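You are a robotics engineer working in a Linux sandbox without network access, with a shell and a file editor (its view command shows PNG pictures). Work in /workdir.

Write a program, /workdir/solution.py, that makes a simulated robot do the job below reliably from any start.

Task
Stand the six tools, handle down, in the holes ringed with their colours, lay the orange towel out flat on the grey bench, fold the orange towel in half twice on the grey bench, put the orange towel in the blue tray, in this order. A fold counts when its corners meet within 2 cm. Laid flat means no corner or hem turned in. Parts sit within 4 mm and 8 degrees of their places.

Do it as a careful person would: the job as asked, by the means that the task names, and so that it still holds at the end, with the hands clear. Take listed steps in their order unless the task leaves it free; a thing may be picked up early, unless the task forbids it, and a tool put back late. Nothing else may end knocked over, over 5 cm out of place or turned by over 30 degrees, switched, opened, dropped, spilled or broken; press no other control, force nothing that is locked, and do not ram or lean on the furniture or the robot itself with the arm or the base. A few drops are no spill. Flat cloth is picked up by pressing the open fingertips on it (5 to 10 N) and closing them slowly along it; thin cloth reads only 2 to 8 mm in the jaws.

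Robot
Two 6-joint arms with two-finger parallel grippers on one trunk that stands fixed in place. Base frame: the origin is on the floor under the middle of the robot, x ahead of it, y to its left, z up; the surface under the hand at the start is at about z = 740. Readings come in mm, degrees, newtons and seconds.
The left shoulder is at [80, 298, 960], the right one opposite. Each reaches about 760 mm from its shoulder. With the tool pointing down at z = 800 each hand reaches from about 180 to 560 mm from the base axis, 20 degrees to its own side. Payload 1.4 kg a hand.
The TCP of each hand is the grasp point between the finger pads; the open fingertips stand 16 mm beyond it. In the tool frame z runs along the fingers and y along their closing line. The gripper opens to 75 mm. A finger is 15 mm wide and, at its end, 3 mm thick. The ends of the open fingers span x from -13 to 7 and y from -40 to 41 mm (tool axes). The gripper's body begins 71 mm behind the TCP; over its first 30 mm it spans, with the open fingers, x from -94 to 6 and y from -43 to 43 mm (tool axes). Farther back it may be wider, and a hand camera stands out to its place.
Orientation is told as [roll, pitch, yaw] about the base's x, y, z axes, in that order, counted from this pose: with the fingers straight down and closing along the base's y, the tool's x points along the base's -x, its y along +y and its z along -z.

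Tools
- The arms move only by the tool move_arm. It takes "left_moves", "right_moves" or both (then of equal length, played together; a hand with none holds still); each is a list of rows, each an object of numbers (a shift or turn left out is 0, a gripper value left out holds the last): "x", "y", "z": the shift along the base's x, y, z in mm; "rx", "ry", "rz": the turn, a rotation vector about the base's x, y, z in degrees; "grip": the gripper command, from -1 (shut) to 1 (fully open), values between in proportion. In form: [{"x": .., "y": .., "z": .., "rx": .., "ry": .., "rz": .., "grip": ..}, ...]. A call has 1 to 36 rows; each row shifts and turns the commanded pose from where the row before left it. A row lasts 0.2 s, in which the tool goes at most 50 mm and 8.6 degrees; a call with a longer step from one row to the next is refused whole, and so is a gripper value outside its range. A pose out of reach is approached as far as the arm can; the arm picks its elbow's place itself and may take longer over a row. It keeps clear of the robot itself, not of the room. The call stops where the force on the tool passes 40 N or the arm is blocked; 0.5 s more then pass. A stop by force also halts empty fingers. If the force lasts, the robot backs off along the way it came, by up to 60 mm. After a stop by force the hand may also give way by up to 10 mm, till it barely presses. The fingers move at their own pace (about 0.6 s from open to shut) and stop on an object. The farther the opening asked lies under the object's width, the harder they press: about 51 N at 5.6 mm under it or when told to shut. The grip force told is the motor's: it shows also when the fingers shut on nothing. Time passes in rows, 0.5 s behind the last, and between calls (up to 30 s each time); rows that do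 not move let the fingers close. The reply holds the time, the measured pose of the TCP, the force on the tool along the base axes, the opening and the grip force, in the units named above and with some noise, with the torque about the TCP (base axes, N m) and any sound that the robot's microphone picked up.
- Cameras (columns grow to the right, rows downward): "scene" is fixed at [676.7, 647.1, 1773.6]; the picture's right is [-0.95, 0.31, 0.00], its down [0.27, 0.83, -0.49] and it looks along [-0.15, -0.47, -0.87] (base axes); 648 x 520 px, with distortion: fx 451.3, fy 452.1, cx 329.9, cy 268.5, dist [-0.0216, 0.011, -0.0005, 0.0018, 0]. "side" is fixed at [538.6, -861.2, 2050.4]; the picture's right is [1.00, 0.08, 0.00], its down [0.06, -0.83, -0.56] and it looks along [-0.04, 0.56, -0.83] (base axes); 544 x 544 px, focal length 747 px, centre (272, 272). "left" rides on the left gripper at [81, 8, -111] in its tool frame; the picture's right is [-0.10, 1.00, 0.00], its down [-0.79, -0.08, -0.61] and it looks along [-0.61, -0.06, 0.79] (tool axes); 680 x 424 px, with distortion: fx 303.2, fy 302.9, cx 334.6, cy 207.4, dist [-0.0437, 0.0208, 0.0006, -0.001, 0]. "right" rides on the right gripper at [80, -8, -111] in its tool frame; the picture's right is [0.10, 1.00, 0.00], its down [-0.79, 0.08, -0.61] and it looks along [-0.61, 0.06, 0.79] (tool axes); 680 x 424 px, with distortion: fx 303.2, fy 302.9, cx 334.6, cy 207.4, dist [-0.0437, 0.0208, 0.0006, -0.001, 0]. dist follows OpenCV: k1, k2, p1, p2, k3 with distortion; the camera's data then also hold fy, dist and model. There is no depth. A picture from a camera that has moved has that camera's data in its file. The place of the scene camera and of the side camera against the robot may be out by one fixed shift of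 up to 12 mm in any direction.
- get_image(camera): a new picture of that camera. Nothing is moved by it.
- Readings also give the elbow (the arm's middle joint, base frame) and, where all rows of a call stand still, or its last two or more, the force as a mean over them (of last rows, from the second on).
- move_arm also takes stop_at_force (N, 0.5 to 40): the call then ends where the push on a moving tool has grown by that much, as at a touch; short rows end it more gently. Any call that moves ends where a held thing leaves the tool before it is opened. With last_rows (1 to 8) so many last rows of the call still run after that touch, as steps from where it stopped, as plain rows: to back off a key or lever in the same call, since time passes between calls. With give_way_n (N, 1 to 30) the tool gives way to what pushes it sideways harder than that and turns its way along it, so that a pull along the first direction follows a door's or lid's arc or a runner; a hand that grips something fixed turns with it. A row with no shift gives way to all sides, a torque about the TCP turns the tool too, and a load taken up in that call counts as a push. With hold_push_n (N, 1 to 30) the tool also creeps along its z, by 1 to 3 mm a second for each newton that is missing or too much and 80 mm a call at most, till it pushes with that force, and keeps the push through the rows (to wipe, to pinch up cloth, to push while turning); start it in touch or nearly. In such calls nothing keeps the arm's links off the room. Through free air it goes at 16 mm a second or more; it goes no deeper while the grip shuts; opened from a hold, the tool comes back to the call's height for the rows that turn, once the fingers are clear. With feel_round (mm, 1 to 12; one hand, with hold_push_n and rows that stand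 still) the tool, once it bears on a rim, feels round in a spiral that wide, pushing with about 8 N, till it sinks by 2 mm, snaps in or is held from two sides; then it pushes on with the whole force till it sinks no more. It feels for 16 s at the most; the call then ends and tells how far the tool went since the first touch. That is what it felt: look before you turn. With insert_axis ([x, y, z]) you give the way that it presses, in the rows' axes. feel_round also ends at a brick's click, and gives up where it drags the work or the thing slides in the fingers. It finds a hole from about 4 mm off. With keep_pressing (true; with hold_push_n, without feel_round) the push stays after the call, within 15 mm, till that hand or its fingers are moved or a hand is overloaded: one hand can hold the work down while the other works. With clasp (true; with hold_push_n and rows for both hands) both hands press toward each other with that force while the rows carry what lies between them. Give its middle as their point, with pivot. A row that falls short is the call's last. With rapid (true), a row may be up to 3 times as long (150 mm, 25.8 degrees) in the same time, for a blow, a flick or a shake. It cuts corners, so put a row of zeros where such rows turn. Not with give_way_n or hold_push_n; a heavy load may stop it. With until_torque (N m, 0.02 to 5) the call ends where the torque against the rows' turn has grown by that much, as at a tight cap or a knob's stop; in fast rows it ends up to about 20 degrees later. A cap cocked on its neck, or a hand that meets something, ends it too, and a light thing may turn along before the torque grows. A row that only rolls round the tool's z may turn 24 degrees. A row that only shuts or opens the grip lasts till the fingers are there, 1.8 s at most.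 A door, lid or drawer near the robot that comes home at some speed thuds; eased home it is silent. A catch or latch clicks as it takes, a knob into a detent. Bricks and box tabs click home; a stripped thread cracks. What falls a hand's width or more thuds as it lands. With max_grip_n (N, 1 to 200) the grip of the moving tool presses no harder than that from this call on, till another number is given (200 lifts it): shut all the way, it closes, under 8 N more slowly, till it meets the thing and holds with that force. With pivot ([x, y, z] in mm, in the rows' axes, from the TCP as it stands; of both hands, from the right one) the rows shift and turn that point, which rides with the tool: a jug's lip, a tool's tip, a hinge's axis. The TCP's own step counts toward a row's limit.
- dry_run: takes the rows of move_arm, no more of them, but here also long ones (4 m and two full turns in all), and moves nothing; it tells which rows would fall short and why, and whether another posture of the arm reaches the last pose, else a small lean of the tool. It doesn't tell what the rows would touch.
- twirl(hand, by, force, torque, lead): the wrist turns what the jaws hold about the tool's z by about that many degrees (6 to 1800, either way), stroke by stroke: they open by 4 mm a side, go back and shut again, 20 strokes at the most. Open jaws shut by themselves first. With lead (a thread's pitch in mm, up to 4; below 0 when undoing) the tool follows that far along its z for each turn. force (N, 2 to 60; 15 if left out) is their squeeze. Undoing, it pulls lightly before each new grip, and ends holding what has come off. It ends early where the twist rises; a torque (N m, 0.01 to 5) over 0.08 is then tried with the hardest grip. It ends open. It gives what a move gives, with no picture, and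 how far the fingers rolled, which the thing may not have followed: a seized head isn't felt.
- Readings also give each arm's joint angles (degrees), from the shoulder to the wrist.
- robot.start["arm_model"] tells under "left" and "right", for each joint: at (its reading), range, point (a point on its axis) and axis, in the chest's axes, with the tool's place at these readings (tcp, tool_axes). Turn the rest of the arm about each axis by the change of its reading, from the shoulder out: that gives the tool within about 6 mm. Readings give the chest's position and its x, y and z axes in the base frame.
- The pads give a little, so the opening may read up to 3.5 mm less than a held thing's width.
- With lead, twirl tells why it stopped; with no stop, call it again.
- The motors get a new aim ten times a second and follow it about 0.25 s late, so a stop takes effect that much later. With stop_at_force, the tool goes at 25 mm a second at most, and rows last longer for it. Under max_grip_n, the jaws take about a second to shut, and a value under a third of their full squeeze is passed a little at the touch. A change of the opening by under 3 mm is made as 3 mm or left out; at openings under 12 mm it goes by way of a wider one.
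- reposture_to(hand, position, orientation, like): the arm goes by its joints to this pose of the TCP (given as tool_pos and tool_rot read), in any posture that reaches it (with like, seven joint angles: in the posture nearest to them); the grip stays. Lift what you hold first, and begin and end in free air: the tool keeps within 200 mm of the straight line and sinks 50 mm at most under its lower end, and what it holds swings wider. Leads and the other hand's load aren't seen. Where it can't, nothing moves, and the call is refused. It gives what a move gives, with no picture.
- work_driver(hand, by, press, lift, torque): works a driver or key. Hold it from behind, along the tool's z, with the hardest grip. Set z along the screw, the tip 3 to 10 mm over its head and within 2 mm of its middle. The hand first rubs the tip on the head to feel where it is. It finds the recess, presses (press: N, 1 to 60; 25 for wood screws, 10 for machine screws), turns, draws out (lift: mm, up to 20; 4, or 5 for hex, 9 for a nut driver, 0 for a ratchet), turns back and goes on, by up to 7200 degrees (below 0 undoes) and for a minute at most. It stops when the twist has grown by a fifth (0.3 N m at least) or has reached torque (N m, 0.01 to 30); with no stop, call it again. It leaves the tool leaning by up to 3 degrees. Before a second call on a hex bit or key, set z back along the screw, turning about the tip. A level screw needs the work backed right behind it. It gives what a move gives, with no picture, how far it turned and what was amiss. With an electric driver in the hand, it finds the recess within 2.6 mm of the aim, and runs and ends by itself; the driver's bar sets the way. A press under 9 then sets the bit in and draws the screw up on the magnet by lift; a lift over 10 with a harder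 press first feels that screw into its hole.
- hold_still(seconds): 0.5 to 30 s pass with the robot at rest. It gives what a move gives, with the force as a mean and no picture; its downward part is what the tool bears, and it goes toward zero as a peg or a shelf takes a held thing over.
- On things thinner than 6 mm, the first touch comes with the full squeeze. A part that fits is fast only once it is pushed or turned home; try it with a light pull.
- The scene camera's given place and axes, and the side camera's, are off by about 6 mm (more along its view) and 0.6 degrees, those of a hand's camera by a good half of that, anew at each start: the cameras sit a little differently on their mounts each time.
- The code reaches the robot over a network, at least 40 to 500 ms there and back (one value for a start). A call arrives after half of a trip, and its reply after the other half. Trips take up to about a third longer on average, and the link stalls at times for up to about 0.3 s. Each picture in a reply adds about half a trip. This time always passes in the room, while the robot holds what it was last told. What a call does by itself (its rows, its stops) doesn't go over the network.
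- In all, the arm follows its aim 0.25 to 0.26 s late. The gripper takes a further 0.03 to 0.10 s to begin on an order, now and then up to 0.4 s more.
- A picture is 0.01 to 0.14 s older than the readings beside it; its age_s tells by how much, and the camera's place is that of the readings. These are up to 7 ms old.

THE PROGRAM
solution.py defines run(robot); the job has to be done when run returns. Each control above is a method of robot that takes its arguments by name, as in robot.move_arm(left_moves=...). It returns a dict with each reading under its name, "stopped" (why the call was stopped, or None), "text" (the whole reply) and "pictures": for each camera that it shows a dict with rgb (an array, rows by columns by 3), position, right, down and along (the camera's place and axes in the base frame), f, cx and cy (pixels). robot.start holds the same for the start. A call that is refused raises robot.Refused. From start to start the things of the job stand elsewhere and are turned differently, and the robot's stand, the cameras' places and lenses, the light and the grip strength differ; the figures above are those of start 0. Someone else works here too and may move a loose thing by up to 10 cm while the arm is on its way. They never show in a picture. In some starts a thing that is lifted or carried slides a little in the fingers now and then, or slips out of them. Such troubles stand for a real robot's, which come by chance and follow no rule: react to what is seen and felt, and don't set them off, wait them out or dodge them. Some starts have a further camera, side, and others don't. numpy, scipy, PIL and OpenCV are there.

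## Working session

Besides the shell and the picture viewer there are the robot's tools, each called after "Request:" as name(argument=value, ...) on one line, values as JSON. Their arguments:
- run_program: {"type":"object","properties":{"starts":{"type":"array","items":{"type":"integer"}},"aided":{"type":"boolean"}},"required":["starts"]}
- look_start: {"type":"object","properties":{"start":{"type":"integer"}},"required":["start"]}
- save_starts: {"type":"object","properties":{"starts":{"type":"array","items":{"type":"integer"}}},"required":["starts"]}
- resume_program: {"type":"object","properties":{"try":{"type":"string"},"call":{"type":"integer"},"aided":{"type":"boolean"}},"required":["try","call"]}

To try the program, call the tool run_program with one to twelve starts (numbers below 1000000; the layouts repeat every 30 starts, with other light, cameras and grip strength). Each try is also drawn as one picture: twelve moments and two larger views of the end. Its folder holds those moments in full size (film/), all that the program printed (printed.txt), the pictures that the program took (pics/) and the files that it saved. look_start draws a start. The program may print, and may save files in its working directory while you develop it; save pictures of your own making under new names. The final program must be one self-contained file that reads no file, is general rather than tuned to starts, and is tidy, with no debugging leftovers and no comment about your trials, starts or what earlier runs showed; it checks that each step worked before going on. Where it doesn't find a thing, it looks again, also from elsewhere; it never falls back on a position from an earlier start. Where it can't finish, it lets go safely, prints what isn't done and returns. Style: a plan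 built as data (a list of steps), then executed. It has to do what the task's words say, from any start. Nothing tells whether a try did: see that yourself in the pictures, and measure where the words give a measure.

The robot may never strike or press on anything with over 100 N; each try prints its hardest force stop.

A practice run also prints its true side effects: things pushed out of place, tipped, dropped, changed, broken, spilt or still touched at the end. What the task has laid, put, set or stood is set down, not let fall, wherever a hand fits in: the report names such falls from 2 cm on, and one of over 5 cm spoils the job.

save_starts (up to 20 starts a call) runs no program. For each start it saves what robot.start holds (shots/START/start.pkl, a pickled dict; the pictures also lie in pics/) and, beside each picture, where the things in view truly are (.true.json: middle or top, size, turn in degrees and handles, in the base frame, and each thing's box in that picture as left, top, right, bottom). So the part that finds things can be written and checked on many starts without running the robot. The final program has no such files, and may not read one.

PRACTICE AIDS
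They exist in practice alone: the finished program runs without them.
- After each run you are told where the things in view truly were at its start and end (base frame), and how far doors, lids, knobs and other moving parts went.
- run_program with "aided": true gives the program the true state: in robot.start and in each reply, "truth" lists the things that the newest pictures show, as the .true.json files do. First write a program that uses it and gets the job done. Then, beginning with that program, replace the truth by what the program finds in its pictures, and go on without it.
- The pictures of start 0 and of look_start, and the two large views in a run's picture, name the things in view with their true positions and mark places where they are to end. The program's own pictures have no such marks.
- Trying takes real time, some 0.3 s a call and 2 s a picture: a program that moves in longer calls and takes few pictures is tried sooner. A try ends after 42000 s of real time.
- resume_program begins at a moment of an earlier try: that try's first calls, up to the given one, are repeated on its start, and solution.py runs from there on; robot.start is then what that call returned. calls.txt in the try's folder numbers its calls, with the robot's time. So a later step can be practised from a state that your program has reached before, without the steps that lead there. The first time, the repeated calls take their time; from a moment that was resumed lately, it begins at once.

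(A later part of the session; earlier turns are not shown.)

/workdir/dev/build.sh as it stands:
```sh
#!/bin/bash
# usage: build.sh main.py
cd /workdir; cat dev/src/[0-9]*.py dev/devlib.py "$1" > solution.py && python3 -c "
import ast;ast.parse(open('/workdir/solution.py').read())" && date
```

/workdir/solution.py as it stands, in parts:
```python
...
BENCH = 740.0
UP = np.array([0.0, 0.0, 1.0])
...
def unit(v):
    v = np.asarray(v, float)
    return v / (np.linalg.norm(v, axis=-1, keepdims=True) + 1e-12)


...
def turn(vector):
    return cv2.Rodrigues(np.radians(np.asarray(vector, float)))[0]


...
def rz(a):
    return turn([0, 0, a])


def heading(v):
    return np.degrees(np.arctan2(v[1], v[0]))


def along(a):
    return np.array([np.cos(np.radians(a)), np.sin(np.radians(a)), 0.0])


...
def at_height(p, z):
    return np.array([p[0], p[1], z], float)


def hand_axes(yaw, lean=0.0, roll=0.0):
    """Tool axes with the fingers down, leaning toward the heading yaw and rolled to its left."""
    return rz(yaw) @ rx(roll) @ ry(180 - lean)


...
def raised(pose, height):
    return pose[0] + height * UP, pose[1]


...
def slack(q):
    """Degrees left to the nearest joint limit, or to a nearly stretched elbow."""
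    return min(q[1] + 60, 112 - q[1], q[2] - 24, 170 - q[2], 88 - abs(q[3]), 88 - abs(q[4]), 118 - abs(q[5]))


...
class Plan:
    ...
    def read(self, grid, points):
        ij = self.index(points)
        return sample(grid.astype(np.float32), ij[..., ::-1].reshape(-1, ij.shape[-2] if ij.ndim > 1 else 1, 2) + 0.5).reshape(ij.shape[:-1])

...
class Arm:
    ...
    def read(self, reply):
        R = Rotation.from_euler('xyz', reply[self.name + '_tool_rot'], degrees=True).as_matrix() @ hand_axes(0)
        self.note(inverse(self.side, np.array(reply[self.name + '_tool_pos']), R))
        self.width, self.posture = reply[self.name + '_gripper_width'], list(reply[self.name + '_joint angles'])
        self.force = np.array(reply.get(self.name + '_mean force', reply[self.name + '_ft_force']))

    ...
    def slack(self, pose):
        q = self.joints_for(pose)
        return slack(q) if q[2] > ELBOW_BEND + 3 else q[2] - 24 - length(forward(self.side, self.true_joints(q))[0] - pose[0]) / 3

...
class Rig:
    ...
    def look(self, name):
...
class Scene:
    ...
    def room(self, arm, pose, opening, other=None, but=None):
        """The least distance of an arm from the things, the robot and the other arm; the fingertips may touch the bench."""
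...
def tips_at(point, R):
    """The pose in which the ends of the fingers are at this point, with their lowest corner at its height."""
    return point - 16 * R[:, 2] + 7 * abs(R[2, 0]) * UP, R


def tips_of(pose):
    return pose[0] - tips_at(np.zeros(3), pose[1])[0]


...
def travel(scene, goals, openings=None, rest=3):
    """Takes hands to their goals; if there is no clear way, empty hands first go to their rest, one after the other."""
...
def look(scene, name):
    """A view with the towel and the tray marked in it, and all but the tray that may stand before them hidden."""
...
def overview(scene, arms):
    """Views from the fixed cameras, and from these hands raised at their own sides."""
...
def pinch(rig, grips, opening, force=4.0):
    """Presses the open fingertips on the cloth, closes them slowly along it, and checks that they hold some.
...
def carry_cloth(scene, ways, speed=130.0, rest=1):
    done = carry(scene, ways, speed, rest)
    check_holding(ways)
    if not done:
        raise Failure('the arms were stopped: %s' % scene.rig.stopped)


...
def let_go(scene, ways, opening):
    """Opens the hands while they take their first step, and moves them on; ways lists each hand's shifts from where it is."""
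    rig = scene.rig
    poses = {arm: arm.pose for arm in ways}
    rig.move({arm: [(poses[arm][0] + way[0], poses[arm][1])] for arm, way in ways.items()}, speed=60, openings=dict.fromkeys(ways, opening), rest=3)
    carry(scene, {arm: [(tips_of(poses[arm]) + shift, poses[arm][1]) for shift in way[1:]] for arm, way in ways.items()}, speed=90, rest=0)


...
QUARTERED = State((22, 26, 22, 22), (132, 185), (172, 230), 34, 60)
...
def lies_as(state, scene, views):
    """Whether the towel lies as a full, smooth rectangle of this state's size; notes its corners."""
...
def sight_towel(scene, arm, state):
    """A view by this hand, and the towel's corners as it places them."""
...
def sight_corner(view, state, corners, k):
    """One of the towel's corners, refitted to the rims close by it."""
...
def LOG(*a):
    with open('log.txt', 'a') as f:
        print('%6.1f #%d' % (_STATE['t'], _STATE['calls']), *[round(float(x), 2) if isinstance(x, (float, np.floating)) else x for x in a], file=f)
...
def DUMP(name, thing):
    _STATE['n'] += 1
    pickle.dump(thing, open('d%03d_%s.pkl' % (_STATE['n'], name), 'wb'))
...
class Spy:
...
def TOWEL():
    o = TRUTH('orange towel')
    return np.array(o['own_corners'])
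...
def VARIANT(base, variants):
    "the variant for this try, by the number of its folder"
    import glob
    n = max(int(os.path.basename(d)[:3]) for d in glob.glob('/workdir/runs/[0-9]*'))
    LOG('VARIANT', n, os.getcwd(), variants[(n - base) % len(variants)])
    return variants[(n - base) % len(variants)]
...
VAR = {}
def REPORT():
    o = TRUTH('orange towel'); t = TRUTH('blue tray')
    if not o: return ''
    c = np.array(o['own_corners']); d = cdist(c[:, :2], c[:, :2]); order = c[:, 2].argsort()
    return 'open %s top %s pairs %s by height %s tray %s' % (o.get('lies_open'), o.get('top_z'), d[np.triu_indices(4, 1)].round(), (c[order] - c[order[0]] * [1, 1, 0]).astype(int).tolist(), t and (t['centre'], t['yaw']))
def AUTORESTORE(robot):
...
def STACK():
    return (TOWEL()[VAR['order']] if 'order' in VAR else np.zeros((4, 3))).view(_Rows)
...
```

```bash
cd /workdir; grep -n "workplace\|checkpoint\|CARRY\|CARRIED" runs/057_start73/log.txt | cut -c1-220; sed -n '/STEP fold the towel in half again/,$p' runs/057_start73/log.txt | cut -c1-330 | head -70; cat dev/t8.py; cat dev/src/50_survey.py | sed -n 1,110p
```

```text
16:  57.2 #29 checkpoint surveyed
22:  62.3 #34 workplace [245.  -13.6] 163.43 -150.67
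29:  83.4 #47 workplace [245.  -13.6] 163.43 -221.17
79: 204.1 #103 workplace [245.  -13.6] 163.43 -221.15
107: 259.3 #129 workplace [245.  -13.6] 163.43 -220.5
112: 263.0 #134 checkpoint lay the towel flat
136: 299.9 #158 checkpoint fold the towel in half
162: 350.2 #186 checkpoint turn the towel lengthwise
185: 386.2 #211 checkpoint fold the towel in half again
187: 386.2 #211 CARRY 0 52 | [[458.0,74.0,769.0],[466.0,86.0,755.0],[460.0,89.0,743.0],[476.0,81.0,743.0]]
200: 418.7 #227 CARRIED | [[416.0,59.0,764.0],[433.0,71.0,757.0],[401.0,87.0,744.0],[432.0,53.0,743.0]]
213: 427.1 #237 workplace [245.  -13.6] 163.43 -220.44
280: 592.5 #313 workplace [245.  -13.6] 163.43 -220.7
 350.2 #186 STEP fold the towel in half again
 350.2 #186    travel 70 0 0.0 17.64
 355.2 #188   sight left [[0.0, -3.0], [-1.0, -14.0], [-1.0, 12.0], [-12.0, 1.0]] [248. 160. 136. 224.] 0.88
 355.2 #188   corner left 0 [238.5  84.1] [0.6 0.4] [80.  0.  0. 72.] 0.89
 355.2 #189   sight right [[1.0, 7.0], [-1.0, 11.0], [-3.0, 0.0], [-8.0, 4.0]] [200. 192.  16. 200.] 0.92
 355.2 #189   corner right 1 [ 267.5 -108.3] [ 1.7 -1.9] [96. 88.  0.  0.] 1.0
 362.0 #194   low [-0.7  0.4  4.5] [-1.6  0.4  8.2] [-0.5 -1.   2.9] [-0.8 -0.5  4.7]
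 365.4 #195   shut [-0.4 -4.7  4.6] [-3.7  2.3 16.2] 3.8 [-3.3  1.   1.8] [-3.4 -1.6 11.9] 12.4 | [[281,82,761],[550,89,743],[536,99,743],[281,71,749]] 0.47
 365.4 #195   held [ 31.9 -25.6   4.6] 3.8 [29.9 22.5  1.8] 12.4 | [[281.0,71.0,749.0],[281.0,82.0,761.0],[536.0,99.0,743.0],[550.0,89.0,743.0]]
 365.4 #195    carry {'l': '-81/20/40/20 -81/21/44/16 -81/21/43/16', 'r': '98/20/43/20 98/21/45/16 98/21/44/16'}
 368.9 #197   apex left 3.6 [[488.0, -112.0], [472.0, 88.0]] [[-11.0, -30.0], [3.0, -34.0]] [  8. 128. 216. 128.] 0.82 lack [ 0.7 10.2] | [[254,79,870],[479,76,743],[465,86,743],[254,68,858]] 0.39
 368.9 #198   apex right 12.4 [[490.0, -113.0], [476.0, 90.0]] [[-11.0, -31.0], [5.0, -33.0]] [  8.   0. 144. 128.] 0.83 lack [0.8 8. ] | [[254,79,870],[479,76,743],[465,86,743],[254,68,858]] 0.39
 368.9 #198    carry {'l': '-85/20/48/19 -82/25/33/19', 'r': '94/20/43/19 91/25/26/19'}
 373.1 #201   corner left 3 [466.8  88. ] [-7.5 -0.9] [ 0.  0. 80. 64.] 0.88
 373.1 #201   corner right 2 [ 492.2 -119.3] [ 3.  -6.4] [ 0. 88. 96.  0.] 1.0
 373.1 #201    carry {'l': '-82/25/31/18', 'r': '91/25/20/18'}
 376.2 #202   before [-0.4 -4.2 23.5] 3.4 [-0.4  2.5 23.6] 12.4 | [[446.0,66.0,768.0],[450.0,76.0,780.0],[460.0,88.0,743.0],[475.0,80.0,743.0]]
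 378.6 #204   down [437.7  61.1] [ 0.2 -1.6 23.9] 3.4 [458.8 -88.9] [ 0.6  1.5 23.2] 12.4 gap 146.49 151.52 | [[447.0,68.0,768.0],[450.0,79.0,780.0],[461.0,89.0,743.0],[476.0,81.0,743.0]]
 380.2 #205    carry {'l': '-83/25/19/13 -85/26/22/18', 'r': '93/24/24/20 93/24/7/26'}
 382.4 #206    travel 70 0 1.03 19.03
 386.2 #211   slab [[315, 55], [367, -146], [507, -114], [465, 93]] [144. 208. 154. 211.] 0.83 lack [2.3 6.2 0.4 7.3] creased 0.0 | [[466,86,755],[476,81,743],[460,89,743],[458,74,769]] 0.27
 386.2 #211 DONE fold the towel in half again open 0.27 top 780.0 pairs [11.  7. 14. 18. 19. 15.] by height [[0, 0, 743], [-16, 8, 743], [-10, 5, 755], [-18, -7, 769]] tray ([456.0, -345.0, 755.0], -90.0) | [[458.0,74.0,769.0],[466.0,86.0,755.0],[460.0,89.0,743.0],[476.0,81.0,743.0]]
 386.2 #211 checkpoint fold the towel in half again
 386.2 #211 STEP put the towel in the tray
 386.2 #211 CARRY 0 52 | [[458.0,74.0,769.0],[466.0,86.0,755.0],[460.0,89.0,743.0],[476.0,81.0,743.0]]
 386.2 #211    travel 70 0 111.97 129.97
 392.1 #213   sight right [[-1.0, 10.0], [3.0, 2.0], [2.0, -1.0], [-1.0, -11.0]] [200.   0. 152. 112.] 0.98
 396.6 #216   low [1.  0.6 7.9] [-0.6  0.7  5. ]
 400.0 #217   shut [8.6 3.2 2.8] [-1.7 -0.4 12.4] 8.6 | [[463,84,755],[473,79,743],[457,87,743],[456,72,767]] 0.24
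 400.0 #217    carry {'r': '104/5/35/101 104/5/10/143 104/10/8/151'}
 403.9 #218   lifted 8.0 [456.8 -30.7 934. ] | [[451.0,41.0,838.0],[441.0,34.0,811.0],[394.0,17.0,781.0],[441.0,11.0,785.0]]
 403.9 #218    carry {'r': '90/11/9/147'}
 406.3 #219   in 8.0 [ -1.1 -89.1 194.3] [[72.0, -98.0, 101.0], [67.0, -89.0, 73.0], [61.0, -41.0, 43.0], [45.0, -83.0, 47.0]]
 406.3 #219    carry {'r': '90/11/23/142 90/4/20/138 90/4/38/101 90/4/50/58 90/4/53/52'}
 410.4 #220   in 8.0 [ 0.2 57.9 19. ] [[72.0, -44.0, 26.0], [82.0, -62.0, 19.0], [100.0, -29.0, 4.0], [67.0, -62.0, 3.0]]
 411.8 #221    carry {'r': '90/5/34/110'}
 413.6 #222    travel 70 0 81.36 99.36
 418.7 #227 CARRIED | [[416.0,59.0,764.0],[433.0,71.0,757.0],[401.0,87.0,744.0],[432.0,53.0,743.0]]
 418.7 #227   slab [[294, 54], [296, -118], [425, -115], [457, 68]] [129. 174. 164. 187.] 0.73 lack [ 3.3  3.7  1.2 25.1] creased 148.0 | [[433,71,757],[432,53,743],[401,87,744],[416,59,764]] 0.23
 418.7 #227 TROUBLE not quartered | [[433,71,757],[432,53,743],[401,87,744],[416,59,764]] 0.23
 418.7 #227    travel 70 0 115.85 133.85
 422.4 #232 NOT DONE put the towel in the tray open 0.23 top 789.0 pairs [18. 36. 21. 46. 17. 32.] by height [[0, 0, 743], [-31, 34, 744], [1, 18, 757], [-16, 6, 764]] tray ([456.0, -345.0, 755.0], -90.0) | [[416.0,59.0,764.0],[433.0,71.0,757.0],[401.0,87.0,744.0],[432.0,53.0,743.0]]
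 422.4 #232   slab [[294, 54], [296, -118], [425, -115], [458, 68]] [128. 174. 164. 187.] 0.73 lack [ 3.1  3.3  1.2 25.7] creased 136.0 | [[433,71,757],[432,53,743],[401,87,744],[416,59,764]] 0.23
 422.4 #232   slab [[294, 55], [296, -119], [427, -115], [465, 80]] [131. 175. 173. 199.] 0.75 lack [ 4.4  4.7  1.1 36. ] creased 108.0 | [[433,71,757],[432,53,743],[401,87,744],[416,59,764]] 0.23
 422.4 #232   slab [[294, 55], [296, -119], [427, -115], [465, 80]] [131. 175. 173. 199.] 0.75 lack [ 4.4  4.7  1.1 36. ] creased 108.0 | [[433,71,757],[432,53,743],[401,87,744],[416,59,764]] 0.23
 422.4 #232   slab [[294, 55], [296, -119], [427, -115], [465, 80]] [131. 174. 172. 199.] 0.74 lack [ 4.4  4.5  1.8 35.8] creased 108.0 | [[433,71,757],[432,53,743],[401,87,744],[416,59,764]] 0.23
 422.4 #232   slab [[294, 52], [296, -118], [430, -116], [468, 95]] [133. 171. 179. 215.] 0.73 lack [ 4.5  4.1  3.4 46.2] creased 8712.0 | [[433,71,757],[432,53,743],[401,87,744],[416,59,764]] 0.23
 422.4 #232 STEP lay the towel flat
 422.4 #232    travel 70 0 115.85 133.85
 427.1 #237    tray rs [ 452.5 -342.9] 0.81 [  8. 224. 248. 312.] 1.0
 427.1 #237 workplace [245.  -13.6] 163.43 -220.44
 427.1 #237   slab [[294, 52], [296, -118], [430, -116], [468, 99]] [133. 170. 181. 219.] 0.73 lack [ 4.3  3.4  4.6 49.9] creased 8792.0 | [[433,71,757],[432,53,743],[401,87,744],[416,59,764]] 0.23
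 427.1 #237 UNFLAT open 0.23 top 789.0 pairs [18. 36. 21. 46. 17. 32.] by height [[0, 0, 743], [-31, 34, 744], [1, 18, 757], [-16, 6, 764]] tray ([456.0, -345.0, 755.0], -90.0)
 427.1 #237   slab [[294, 52], [296, -118], [430, -116], [468, 99]] [133. 170. 181. 219.] 0.73 lack [ 4.3  3.4  4.6 49.9] creased 0.0 | [[433,71,757],[432,53,743],[401,87,744],[416,59,764]] 0.23
 427.1 #237    travel 70 0 70.04 88.04
 440.4 #242   low [ 2.4  0.8 10.6] [-0.9 -1.3  7.2]
 443.8 #243   shut [ 4.1 -0.5  9. ] [-2.5 -2.3  8.8] 8.0 | [[439,67,758],[433,52,743],[407,87,744],[420,56,765]] 0.21
 443.8 #243    carry {'r': '-41/0/39/82'}
 445.1 #244    travel 70 0 94.98 112.98
 449.3 #245    carry {'r': '-44/0/27/131 -47/0/7/159 -50/15/17/174 -50/24/9/185 -50/40/14/192'}
 453.9 #246    carry {'r': '-50/47/14/193'}
 456.3 #247   hang 74.8 7.0 | [[437,-72,1065],[351,-39,988],[343,-37,988],[437,-60,1098]] 0.12
 456.3 #247    carry {'r': '-50/48/7/186 -50/64/32/190 -50/64/15/180 -50/64/20/182 -50/56/30/188 -50/40/23/186 -50/24/13/182 -50/15/10/181'}
 459.0 #248   thrown 2.7 9 [178.5 -43.8 279.2] | [[439,-84,850],[328,-45,790],[328,-50,792],[462,-50,887]] 0.13
 459.0 #248    carry {'r': '-49/7/18/192 -50/0/21/114'}
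 461.8 #249    travel 70 0 140.03 158.03
 466.8 #253   trail [ 275.7 -181.7  929.4] [292. -76. 740.] -130.98 0.8 106.99 | [[323,-217,753],[294,-63,743],[253,-89,743],[328,-186,800]] 0.14
 466.8 #253    travel 70 0 0.0 11.65
 472.4 #255   tip left [292. -76. 740.] -130.98 0.8 seen [280. -66. 740.] -107.23 0.21 | [[326,-217,753],[288,-66,743],[249,-91,743],[331,-185,801]] 0.14
 472.4 #255    travel 70 50 -0.62 10.93
def run(robot):
    robot = Spy(robot)
    scene, = AUTORESTORE(robot); rig = scene.rig
    rng = np.random.default_rng(1); out = []
    def gap(poses):
        (a, ra), (b, rb) = [body_of(arm.side, poses[arm], 5) for arm in (rig.left, rig.right)]
        return (cdist(a, b) - ra[:, None] - rb).min()
    now = {arm: forward(arm.side, arm.aim) for arm in rig.arms.values()}
    while len(out) < 420:
        kind = rng.choice(3, p=[0.55, 0.25, 0.2]); z = rng.uniform(760, 1000)
        if kind == 0:
            c = P(rng.uniform(390, 440), rng.uniform(-220, 30), z); d = P(-131, rng.uniform(-15, 15), 0)
            Rs = rx(rng.uniform(-30, 30)) @ hand_axes(rng.uniform(-30, 30), rng.uniform(-10, 35)), rx(rng.uniform(-30, 30)) @ hand_axes(rng.uniform(-20, 40), rng.uniform(0, 40))
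        elif kind == 1:
            c = P(rng.uniform(270, 480), rng.uniform(-130, 30), z); d = rng.uniform(70, 100) * along(90 + rng.uniform(-15, 15))
            Rs = hand_axes(-90 + rng.uniform(-30, 30), rng.uniform(0, 30)), hand_axes(90 + rng.uniform(-30, 30), rng.uniform(0, 30))
        else:
            c = P(rng.uniform(300, 500), rng.uniform(-180, 180), z); d = rng.uniform(70, 160) * along(rng.uniform(0, 180)) + P(0, 0, rng.uniform(-50, 50))
            Rs = hand_axes(rng.uniform(-100, 70), rng.uniform(0, 30)), hand_axes(rng.uniform(-70, 100), rng.uniform(0, 30))
        poses = {rig.left: tips_at(c + d, Rs[0]), rig.right: tips_at(c - d, Rs[1])}
        if min(slack(inverse(a.side, *p)) for a, p in poses.items()) < 4 or not 0 < gap(poses) < 55: continue
        rows = {a.name + '_moves': [dict(zip(('x', 'y', 'z', 'rx', 'ry', 'rz'), np.append(p[0] - now[a][0], turn_of(p[1] @ now[a][1].T)).tolist()), grip=-1)] for a, p in poses.items()}
        try: text = robot.dry_run(**rows)['text']
        except robot.Refused as e: text = 'REFUSED %s' % e
        out.append((kind, poses[rig.left], poses[rig.right], gap(poses), text))
        if len(out) < 8: LOG(kind, gap(poses), text[:600])
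    DUMP('dry', out)


# ---------------------------------------------------------------- what stands on the bench

PLATFORM = (0, 0, 828), (168, 435, 35)  # middle and half size of the slab that the arms stand on
TRAY_HALF, TRAY_WALL, TRAY_TOP, TRAY_FLOOR = np.array([150.0, 120.0]), 6.0, 30.0, 4.0


def box_gap(points, centre, half):
    outside = abs(points - centre) - half
    return length(np.maximum(outside, 0)) + np.minimum(outside.max(-1), 0)


def tool_gap(points, handle):
    end, axis = handle
    s = np.clip((points - end) @ axis, 0, TOOL_LENGTH)
    return length(points - end - np.outer(s, axis)) - np.where(s > HANDLE_LENGTH + 15, HEAD_RADIUS, HANDLE_RADIUS)


def level_pose(xy, yaw):
    return at_height(xy, BENCH), rz(yaw)


class Fixture:
    """A rigid thing with a frame of its own, which pictures of its edges keep up to date."""
    middle = np.zeros(3)

    def __init__(self, pose):
        self.pose = pose

    @property
    def yaw(self):
        return heading(self.pose[1][:, 0])

    def to_base(self, points):
        return self.pose[0] + np.asarray(points, float) @ self.pose[1].T

    def to_local(self, points):
        return (np.asarray(points, float) - self.pose[0]) @ self.pose[1]

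    def placed(self, pose):
        return chain(self.pose, pose)

    def anchor(self, view, guesses=()):
        """The thing's frame as the view shows it, or None; it is sought where it was and at the guessed frames."""
        trials = [(self.pose, 3.0, 0.5, (6, 4, 3, 2)), (self.pose, 4.0, 0.5, (16, 10, 6, 4, 3, 2))]
        trials += [(guess, 12.0, 1.5, (12, 8, 5, 3, 2)) for guess in guesses]
        best = (None, None, 0, 0.0)
        for frame, shift, twist, reaches in trials:
            fit = fit_camera(view, chain(undo(frame), view.pose), np.repeat([shift, twist], 3), self.edges, reaches)
            best = max(best, fit, key=lambda f: f[2])
            if best[3] > 0.85:
                break
        pose, _, agree, share = best
        frame = chain(view.pose, undo(pose)) if agree >= 22 and share > 0.5 else None
        LOG('   anchor', type(self).__name__, view.name, agree, share, frame and frame[0] + frame[1] @ self.middle - self.to_base(self.middle))
        if frame and agree >= 50:
            R = rz(heading(frame[1][:, 0]))
            self.pose = frame[0] + (frame[1] - R) @ self.middle, R
        return frame


class Board(Fixture):
    """The board: which tool belongs in which notch, and where the tools lie that do not stand yet."""

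    def __init__(self, pose, notches):
        super().__init__(pose)
        self.notches = notches
        self.lying = {colour: self.in_notch(colour) for colour in COLOURS}

    def in_notch(self, colour):
        return np.array([NOTCH_X[self.notches[colour]], HANDLE_END_Y, NOTCH_Z]), np.array([0.0, -1.0, 0.0])

    def edges(self, eye):
        return board_edges(eye, self.lying)

    def gap(self, points, but=None):
        points = self.to_local(points)
        return np.min([box_gap(points, (0, 0, 0), (*BOARD_HALF, BOARD_TOP))] + [box_gap(points, (-40, y, 0), (130, 4, RAIL_TOP)) for y in RAIL_Y]
                      + [tool_gap(points, handle) for colour, handle in self.lying.items() if colour != but], axis=0)


class Stand(Fixture):
    """The stand, in the frame that the board has while the stand is at its place on it."""
    middle = np.array([STAND_X, 0.0, STAND_TOP])

    def __init__(self, pose, rings):
        super().__init__(pose)
        self.rings, self.filled = rings, set()

    def hole(self, colour):
        return hole_place(self.rings[colour])

    def in_hole(self, colour):
        return self.hole(colour) - HOLE_DEPTH * UP, UP

    def edges(self, eye):
        return stand_edges(eye, self.rings)

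    def gap(self, points):
        points = self.to_local(points)
        return np.min([box_gap(points, (STAND_X, 0, 0), (*STAND_HALF, STAND_TOP))] + [tool_gap(points, self.in_hole(c)) for c in self.filled], axis=0)


class Tray(Fixture):
    """The tray, in a frame on the bench under its middle, x along its length."""

    @property
    def corners(self):
        return rectangle(self.pose[0], self.yaw, TRAY_HALF)
```

```bash
cd /workdir; cat dev/top.py dev/pick.py; cat dev/layouts.py | head -30; python3 dev/layouts.py 2>&1 | cut -c1-200 | head -30; ls runs | tail -30
```

```text
exec(open('/workdir/dev/env.py').read())
# usage: top.py run tag[<prev] cam cols scale [starts...]  rectified views of all dumps with this tag (that follow a dump whose tag starts with prev)
import glob
run,tag,cam,cols,scale=sys.argv[1:6]
prev=''
if '<' in tag: tag,prev=tag.split('<')
dirs=sorted(glob.glob(f'/workdir/runs/{run}_start*'),key=lambda d:int(d.split('start')[-1]))
if len(sys.argv)>6: dirs=[f'/workdir/runs/{run}_start{s}' for s in sys.argv[6:]]
ims=[]
lo,hi=eval(os.environ.get('BOX','(190,-270),(730,230)'))
for d in dirs:
    fs=sorted(glob.glob(d+'/d[0-9]*.pkl'))
    for k,f in enumerate(fs):
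        t=os.path.basename(f)[5:-4]
        if not any(t==x or (x.endswith('*') and t.startswith(x[:-1])) for x in tag.split(',')) or (prev and not os.path.basename(fs[k-1])[5:].startswith(prev)): continue
        vs=load(f)
        plan=Plan(lo,hi,1.0)
        for v in [v for v in vs if v.name in cam.split(',') or cam=='any']:
            im=plan.lay(v,v.rgb[...,::-1].copy(),BENCH+4)
            m=plan.lay(v,v.towel.astype(np.float32),BENCH+4)>0.5
            if m.any(): im=np.clip(im*(200/np.percentile(im[m][:,2],80)),0,255).astype(np.uint8)
            if os.environ.get('TIPS'):
                for tip in towel_footprint(vs).tips():
                    p=plan.index(tip.point)[::-1].astype(int); q=plan.index(tip.point+30*along(tip.inward))[::-1].astype(int)
                    cv2.circle(im,tuple(p.tolist()),5,(0,255,0) if tip.flaw<0.22 else (0,255,255) if tip.flaw<0.4 else (0,0,255),2); cv2.line(im,tuple(p.tolist()),tuple(q.tolist()),(0,255,0),1)
            im=np.ascontiguousarray(im[::-1,::-1])
            cv2.putText(im,'%s %s %s'%(d.split('start')[-1],os.path.basename(f)[1:-4],v.name[0]),(5,28),0,0.9,(0,255,255),2)
            ims.append(im)
a,b=eval(os.environ.get('RANGE','0,999'))
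print(len(ims))
mont(ims[a:b],'/workdir/dev/m.png',int(cols),float(scale))
exec(open('/workdir/dev/env.py').read())
# usage: pick.py run tag[:k] camera cols scale [starts...]   one view per start
import glob
run,tag,cam,cols,scale=sys.argv[1:6]
k=0
if ':' in tag: tag,k=tag.split(':'); k=int(k)
dirs=sorted(glob.glob(f'/workdir/runs/{run}_start*'),key=lambda d:int(d.split('start')[-1]))
if len(sys.argv)>6: dirs=[f'/workdir/runs/{run}_start{s}' for s in sys.argv[6:]]
ims=[]
for d in dirs:
    fs=sorted(glob.glob(d+f'/d*_{tag}.pkl'))
    if not fs or k>=len(fs): continue
    vs=[v for v in load(fs[k]) if v.name in cam.split(',') or cam=='any']
    for v in vs:
        im=v.rgb[...,::-1].copy()
        if os.environ.get('TINT'):
            im[v.free==0]=(im[v.free==0]*0.6+[50,0,50]).astype(np.uint8)
            cv2.drawContours(im,cv2.findContours(v.towel.astype(np.uint8),cv2.RETR_LIST,1)[0],-1,(0,255,0),1)
        if v.name in SIDES: im=cv2.rotate(im,cv2.ROTATE_180)
        elif os.environ.get('CROP'):
            c=v.project(np.array([[450,-50,760.]]))[0].astype(int); r=int(os.environ['CROP'])
            im=cv2.resize(im[max(c[1]-r,0):c[1]+r,max(c[0]-r,0):c[0]+r],(420,420),interpolation=cv2.INTER_CUBIC)
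        im=np.ascontiguousarray(im)
        cv2.putText(im,d.split('start')[-1],(5,28),0,1,(0,255,255),2)
        ims.append(im)
mont(ims,'/workdir/dev/m.png',int(cols),float(scale))
import json,glob,numpy as np
def rect(c,yaw,half):
    a=np.radians(yaw);R=np.array([[np.cos(a),-np.sin(a)],[np.sin(a),np.cos(a)]])
    return np.array(c[:2])+np.array([[1,1],[1,-1],[-1,-1],[-1,1]])*half@R.T
def things(s):
    d={}
    for f in sorted(glob.glob(f'/workdir/shots/{s}/pics/000_*.true.json')):
        for o in json.load(open(f))['things']: d[o['name']]=o
    return d
if __name__=='__main__':
  for s in range(20):
    d=things(s)
    b=d['tool board'];B=rect(b['centre'],b['yaw'],[110,170]);tr=d['blue tray'];T=rect(tr.get('centre',tr.get('top')),tr['yaw'],[120,150])
    st=d['tool stand'];S=rect(st['centre'],st['yaw'],[104,27]);be=d.get('grey bench');E=rect(be['top'],be['yaw'],np.array(be['size'])/2) if be else np.zeros((4,2))
    k=S[:,1].argsort()[:2]
    print(s,'board miny',B[B[:,1].argmin()].round(),'minx',B[:,0].min().round(),'stand end',S[k].mean(0).round(),'tray maxy',T[T[:,1].argmax()].round(),'x',T[:,0].min().round(),'gap',(B[:,1].min()-T[:,1].max()).round(),'bench x',E[:,0].min().round(),E[:,0].max().round(),'y',E[:,1].min().round(),'A',d['orange towel']['own_corners'][2])
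0 board miny [328. 129.] minx 305.0 stand end [632. 168.] tray maxy [ 654. -140.] x 354.0 gap 269.0 bench x 205.0 855.0 y -470.0 A [629.0, -75.0, 748.0]
1 board miny [642.  96.] minx 306.0 stand end [609. 108.] tray maxy [ 649. -229.] x 349.0 gap 325.0 bench x 205.0 855.0 y -520.0 A [628.0, -125.0, 747.0]
2 board miny [560. 136.] minx 220.0 stand end [527. 143.] tray maxy [ 361. -281.] x 353.0 gap 417.0 bench x 205.0 855.0 y -570.0 A [628.0, -175.0, 747.0]
3 board miny [545. 118.] minx 208.0 stand end [512. 130.] tray maxy [ 418. -250.] x 410.0 gap 368.0 bench x 155.0 805.0 y -570.0 A [578.0, -175.0, 747.0]
4 board miny [316. 220.] minx 304.0 stand end [621. 241.] tray maxy [ 572. -198.] x 273.0 gap 418.0 bench x 205.0 855.0 y -470.0 A [628.0, -75.0, 747.0]
5 board miny [529. 126.] minx 189.0 stand end [496. 135.] tray maxy [ 234. -185.] x 213.0 gap 312.0 bench x 155.0 805.0 y -470.0 A [579.0, -75.0, 747.0]
6 board miny [624. 185.] minx 285.0 stand end [590. 194.] tray maxy [ 363. -194.] x 359.0 gap 379.0 bench x 155.0 805.0 y -470.0 A [578.0, -75.0, 747.0]
7 board miny [293. 139.] minx 262.0 stand end [595. 188.] tray maxy [ 223. -190.] x 185.0 gap 329.0 bench x 155.0 805.0 y -520.0 A [578.0, -125.0, 747.0]
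8 board miny [557.  86.] minx 238.0 stand end [526. 104.] tray maxy [ 338. -178.] x 321.0 gap 264.0 bench x 205.0 855.0 y -520.0 A [628.0, -124.0, 747.0]
9 board miny [380.  98.] minx 305.0 stand end [666. 209.] tray maxy [ 565. -190.] x 271.0 gap 288.0 bench x 205.0 855.0 y -520.0 A [628.0, -125.0, 747.0]
10 board miny [259. 221.] minx 247.0 stand end [564. 243.] tray maxy [ 521. -137.] x 234.0 gap 359.0 bench x 155.0 805.0 y -470.0 A [578.0, -75.0, 747.0]
11 board miny [609. 132.] minx 272.0 stand end [575. 142.] tray maxy [ 718. -181.] x 419.0 gap 313.0 bench x 0.0 0.0 y 0.0 A [629.0, -74.0, 747.0]
12 board miny [227. 143.] minx 223.0 stand end [533. 154.] tray maxy [ 559. -117.] x 260.0 gap 260.0 bench x 155.0 805.0 y -470.0 A [578.0, -74.0, 747.0]
13 board miny [569. 162.] minx 238.0 stand end [537. 175.] tray maxy [ 310. -151.] x 289.0 gap 313.0 bench x 155.0 805.0 y -470.0 A [578.0, -75.0, 747.0]
14 board miny [237. 163.] minx 233.0 stand end [543. 175.] tray maxy [ 174. -241.] x 132.0 gap 404.0 bench x 105.0 755.0 y -570.0 A [528.0, -175.0, 747.0]
15 board miny [238. 181.] minx 226.0 stand end [542. 203.] tray maxy [ 735. -215.] x 435.0 gap 397.0 bench x 205.0 855.0 y -520.0 A [628.0, -125.0, 747.0]
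16 board miny [665. 151.] minx 325.0 stand end [631. 159.] tray maxy [ 567. -178.] x 267.0 gap 329.0 bench x 255.0 905.0 y -470.0 A [678.0, -74.0, 747.0]
17 board miny [527. 136.] minx 187.0 stand end [493. 143.] tray maxy [ 261. -250.] x 211.0 gap 387.0 bench x 155.0 805.0 y -570.0 A [578.0, -175.0, 747.0]
18 board miny [592. 108.] minx 255.0 stand end [559. 119.] tray maxy [ 696. -213.] x 399.0 gap 321.0 bench x 205.0 855.0 y -520.0 A [628.0, -125.0, 747.0]
19 board miny [359. 110.] minx 332.0 stand end [662. 154.] tray maxy [ 524. -172.] x 234.0 gap 282.0 bench x 205.0 855.0 y -520.0 A [628.0, -125.0, 747.0]
052_start2
052_start3
052_start4
052_start5
052_start6
052_start7
052_start9
053_start9
054_start5
055_start5
056_start31
056_start33
056_start36
056_start38
056_start40
056_start41
056_start42
056_start43
056_start44
056_start45
056_start46
056_start47
057_start61
057_start63
057_start68
057_start71
057_start72
057_start73
057_start74
057_start76
```

```bash
cd /workdir; cat > dev/t10.py <<'EOF'
def WATCH(scene, tag, arm):
    views = [look(scene, n) for n in [arm.name] + list(scene.rig.fixed)]
    DUMP(tag, views); LOG(tag.upper(), REPORT(), STACK())
def run(robot):
    robot = Spy(robot)
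    scene, = AUTORESTORE(robot); rig = scene.rig
    c = TOWEL(); VAR['order'] = list(np.argsort(-c[:, 2]))
    gap, opening, roll, force, follow, high = VARIANT(58, [(10, 68, 3, 8, 0, 250), (8, 70, 18, 6, 18, 250), (6, 75, 30, 4, 34, 250), (6, 75, 42, 3, 40, 250)])
    arm, other = rig.left, rig.right
    LOG('START', REPORT(), STACK())
    def grip_at(corners):
        inward = heading(unit(corners[0] - corners[3]) + unit(corners[2] - corners[3]))
        s, co = np.sin(np.radians(roll)), np.cos(np.radians(roll))
        point = at_height(corners[3], BENCH) + (opening / 2 * co - gap) * along(inward) + opening / 2 * s * UP
        R = turn(-roll * along(inward + 90)) @ hand_axes(inward + 90 * arm.side, 8)
        pose = tips_at(point, R)
        LOG('grip', inward, arm.slack(pose), scene.room(arm, pose, opening))
        return pose, follow * along(inward) - opening / 2 * s * UP, inward
    travel(scene, {arm: raised(grip_at(scene.towel)[0], 80)}, {arm: opening}, rest=4)
    view, corners = sight_towel(scene, arm, QUARTERED)
    corners[3] = sight_corner(view, QUARTERED, corners, 3)[:2]
    pose, shift, inward = grip_at(corners)
    middle = at_height(corners.mean(0), BENCH)
    pinch(rig, {arm: (pose, shift)}, opening, force)
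    LOG('HELD', arm.width, (tips_of(arm.pose) - at_height(corners[3], BENCH)) @ rz(inward), ((STACK() - tips_of(arm.pose)) @ rz(inward)).round().tolist())
    WATCH(scene, 'held', other)
    tips, R, d = tips_of(arm.pose), pose[1], along(inward)
    R0 = hand_axes(inward + 90 * arm.side, 8)
    carry_cloth(scene, {arm: [(tips + 10 * d + 60 * UP, R), (tips + 60 * d + 150 * UP, R0), (tips + 110 * d + high * UP, R0)]}, speed=100, rest=4)
    LOG('HUNG', arm.width, ((STACK() - tips_of(arm.pose)) @ rz(inward)).round().tolist())
    WATCH(scene, 'hung', other)
    end = at_height(tips, BENCH) + [-30, -20, 0]
    carry_cloth(scene, {arm: [(end + 190 * d + high * UP, R0), (end + 180 * d + 200 * UP, R0), (end + 120 * d + 150 * UP, R0), (end + 50 * d + 80 * UP, R0), (end + 10 * d + 35 * UP, R), (end + 14 * UP, R)]}, speed=100, rest=2)
    LOG('LAID', arm.width, ((STACK() - tips_of(arm.pose)) @ rz(inward)).round().tolist())
    WATCH(scene, 'laid', other)
    let_go(scene, {arm: [-10 * d + 8 * UP, -45 * d + 16 * UP, -55 * d + 90 * UP]}, 50)
    views = overview(scene, [arm, other]); DUMP('after', views)
    LOG('END', lies_as(QUARTERED, scene, views), REPORT(), ((STACK() - at_height(STACK().mean(0), BENCH)) @ rz(inward)).round().tolist())
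EOF
dev/build.sh dev/t10.py; python3 -c "import ast;ast.parse(open('solution.py').read())"
```

```text
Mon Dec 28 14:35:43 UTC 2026
```

Request:
resume_program(try="057_start73", call=211, aided=true)

```text
start 73: the program ran to its end; ended at 425 s after 27 calls; force stops 0; side effects: towel tray was pushed out of place; picture: runs/058_start73/film.png
truly, at the start (base frame, mm): tool stand middle [560.0, 276.0, 772.0], turned -103.0 degrees; red mop brush middle [283.0, 344.0, 770.0], turned -13.0 degrees; blue ball stylus middle [325.0, 336.0, 770.0], turned -13.0 degrees; yellow sponge stick middle [367.0, 325.0, 770.0], turned -13.0 degrees; green rubber shaper middle [409.0, 318.0, 770.0], turned -13.0 degrees; purple liner brush middle [450.0, 305.0, 770.0], turned -13.0 degrees; black hole punch middle [492.0, 295.0, 770.0], turned -13.0 degrees; orange towel middle [459.0, 23.0, 762.0], its own corners [[385.0, 69.0, 743.0], [453.0, -39.0, 745.0], [578.0, -75.0, 747.0], [444.0, 84.0, 764.0]], 30% lying open; grey bench top [480.0, 15.0, 740.0], turned -90.0 degrees; blue tray top [449.0, -284.0, 744.0], turned -95.0 degrees; tool board middle [428.0, 307.0, 754.0], turned -103.0 degrees; blue tray middle [449.0, -284.0, 755.0], turned -95.0 degrees
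truly, at the end (base frame, mm): tool stand middle [560.0, 276.0, 772.0], turned -103.0 degrees; red mop brush middle [283.0, 344.0, 770.0], turned -13.0 degrees; blue ball stylus middle [325.0, 336.0, 770.0], turned -13.0 degrees; yellow sponge stick middle [367.0, 325.0, 770.0], turned -13.0 degrees; green rubber shaper middle [409.0, 318.0, 770.0], turned -13.0 degrees; purple liner brush middle [450.0, 305.0, 770.0], turned -13.0 degrees; black hole punch middle [492.0, 295.0, 770.0], turned -13.0 degrees; orange towel middle [384.0, -50.0, 754.0], its own corners [[428.0, 77.0, 748.0], [446.0, 64.0, 743.0], [255.0, -23.0, 745.0], [422.0, 60.0, 759.0]], 31% lying open; grey bench top [480.0, 15.0, 740.0], turned -90.0 degrees; blue tray top [456.0, -345.0, 744.0], turned -90.0 degrees; tool board middle [428.0, 307.0, 754.0], turned -103.0 degrees; blue tray middle [456.0, -345.0, 755.0], turned -90.0 degrees
```

Request:
resume_program(try="057_start73", call=211, aided=true)

```text
start 73: the program ran to its end; ended at 421 s after 24 calls; force stops 0; side effects: towel tray was pushed out of place; picture: runs/059_start73/film.png
truly, at the start (base frame, mm): tool stand middle [560.0, 276.0, 772.0], turned -103.0 degrees; red mop brush middle [283.0, 344.0, 770.0], turned -13.0 degrees; blue ball stylus middle [325.0, 336.0, 770.0], turned -13.0 degrees; yellow sponge stick middle [367.0, 325.0, 770.0], turned -13.0 degrees; green rubber shaper middle [409.0, 318.0, 770.0], turned -13.0 degrees; purple liner brush middle [450.0, 305.0, 770.0], turned -13.0 degrees; black hole punch middle [492.0, 295.0, 770.0], turned -13.0 degrees; orange towel middle [459.0, 23.0, 762.0], its own corners [[385.0, 69.0, 743.0], [453.0, -39.0, 745.0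], [578.0, -75.0, 747.0], [444.0, 84.0, 764.0]], 30% lying open; grey bench top [480.0, 15.0, 740.0], turned -90.0 degrees; blue tray top [449.0, -284.0, 744.0], turned -95.0 degrees; tool board middle [428.0, 307.0, 754.0], turned -103.0 degrees; blue tray middle [449.0, -284.0, 755.0], turned -95.0 degrees
truly, at the end (base frame, mm): tool stand middle [560.0, 276.0, 772.0], turned -103.0 degrees; red mop brush middle [283.0, 344.0, 770.0], turned -13.0 degrees; blue ball stylus middle [325.0, 336.0, 770.0], turned -13.0 degrees; yellow sponge stick middle [367.0, 325.0, 770.0], turned -13.0 degrees; green rubber shaper middle [409.0, 318.0, 770.0], turned -13.0 degrees; purple liner brush middle [450.0, 305.0, 770.0], turned -13.0 degrees; black hole punch middle [492.0, 295.0, 770.0], turned -13.0 degrees; orange towel middle [377.0, -35.0, 756.0], its own corners [[435.0, 63.0, 757.0], [443.0, 51.0, 743.0], [424.0, 59.0, 746.0], [427.0, 58.0, 768.0]], 26% lying open; grey bench top [480.0, 15.0, 740.0], turned -90.0 degrees; blue tray top [456.0, -345.0, 744.0], turned -90.0 degrees; tool board middle [428.0, 307.0, 754.0], turned -103.0 degrees; blue tray middle [456.0, -345.0, 755.0], turned -90.0 degrees
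```

Request:
resume_program(try="057_start73", call=211, aided=true)

```text
start 73: the program ran to its end; ended at 421 s after 24 calls; force stops 0; side effects: towel tray was pushed out of place; picture: runs/060_start73/film.png
truly, at the start (base frame, mm): tool stand middle [560.0, 276.0, 772.0], turned -103.0 degrees; red mop brush middle [283.0, 344.0, 770.0], turned -13.0 degrees; blue ball stylus middle [325.0, 336.0, 770.0], turned -13.0 degrees; yellow sponge stick middle [367.0, 325.0, 770.0], turned -13.0 degrees; green rubber shaper middle [409.0, 318.0, 770.0], turned -13.0 degrees; purple liner brush middle [450.0, 305.0, 770.0], turned -13.0 degrees; black hole punch middle [492.0, 295.0, 770.0], turned -13.0 degrees; orange towel middle [459.0, 23.0, 762.0], its own corners [[385.0, 69.0, 743.0], [453.0, -39.0, 745.0], [578.0, -75.0, 747.0], [444.0, 84.0, 764.0]], 30% lying open; grey bench top [480.0, 15.0, 740.0], turned -90.0 degrees; blue tray top [449.0, -284.0, 744.0], turned -95.0 degrees; tool board middle [428.0, 307.0, 754.0], turned -103.0 degrees; blue tray middle [449.0, -284.0, 755.0], turned -95.0 degrees
truly, at the end (base frame, mm): tool stand middle [560.0, 276.0, 772.0], turned -103.0 degrees; red mop brush middle [283.0, 344.0, 770.0], turned -13.0 degrees; blue ball stylus middle [325.0, 336.0, 770.0], turned -13.0 degrees; yellow sponge stick middle [367.0, 325.0, 770.0], turned -13.0 degrees; green rubber shaper middle [409.0, 318.0, 770.0], turned -13.0 degrees; purple liner brush middle [450.0, 305.0, 770.0], turned -13.0 degrees; black hole punch middle [492.0, 295.0, 770.0], turned -13.0 degrees; orange towel middle [372.0, -63.0, 757.0], its own corners [[421.0, 50.0, 756.0], [429.0, 31.0, 743.0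], [241.0, -10.0, 745.0], [413.0, 42.0, 762.0]], 27% lying open; grey bench top [480.0, 15.0, 740.0], turned -90.0 degrees; blue tray top [456.0, -345.0, 744.0], turned -90.0 degrees; tool board middle [428.0, 307.0, 754.0], turned -103.0 degrees; blue tray middle [456.0, -345.0, 755.0], turned -90.0 degrees
```

Request:
resume_program(try="057_start73", call=211, aided=true)

```text
start 73: the program ran to its end; ended at 422 s after 24 calls; force stops 0; side effects: towel tray was pushed out of place; picture: runs/061_start73/film.png
truly, at the start (base frame, mm): tool stand middle [560.0, 276.0, 772.0], turned -103.0 degrees; red mop brush middle [283.0, 344.0, 770.0], turned -13.0 degrees; blue ball stylus middle [325.0, 336.0, 770.0], turned -13.0 degrees; yellow sponge stick middle [367.0, 325.0, 770.0], turned -13.0 degrees; green rubber shaper middle [409.0, 318.0, 770.0], turned -13.0 degrees; purple liner brush middle [450.0, 305.0, 770.0], turned -13.0 degrees; black hole punch middle [492.0, 295.0, 770.0], turned -13.0 degrees; orange towel middle [459.0, 23.0, 762.0], its own corners [[385.0, 69.0, 743.0], [453.0, -39.0, 745.0], [578.0, -75.0, 747.0], [444.0, 84.0, 764.0]], 30% lying open; grey bench top [480.0, 15.0, 740.0], turned -90.0 degrees; blue tray top [449.0, -284.0, 744.0], turned -95.0 degrees; tool board middle [428.0, 307.0, 754.0], turned -103.0 degrees; blue tray middle [449.0, -284.0, 755.0], turned -95.0 degrees
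truly, at the end (base frame, mm): tool stand middle [560.0, 276.0, 772.0], turned -103.0 degrees; red mop brush middle [283.0, 344.0, 770.0], turned -13.0 degrees; blue ball stylus middle [325.0, 336.0, 770.0], turned -13.0 degrees; yellow sponge stick middle [367.0, 325.0, 770.0], turned -13.0 degrees; green rubber shaper middle [409.0, 318.0, 770.0], turned -13.0 degrees; purple liner brush middle [450.0, 305.0, 770.0], turned -13.0 degrees; black hole punch middle [492.0, 295.0, 770.0], turned -13.0 degrees; orange towel middle [366.0, -72.0, 759.0], its own corners [[413.0, 36.0, 749.0], [421.0, 16.0, 743.0], [235.0, -14.0, 745.0], [410.0, 25.0, 757.0]], 26% lying open; grey bench top [480.0, 15.0, 740.0], turned -90.0 degrees; blue tray top [456.0, -345.0, 744.0], turned -90.0 degrees; tool board middle [428.0, 307.0, 754.0], turned -103.0 degrees; blue tray middle [456.0, -345.0, 755.0], turned -90.0 degrees
```

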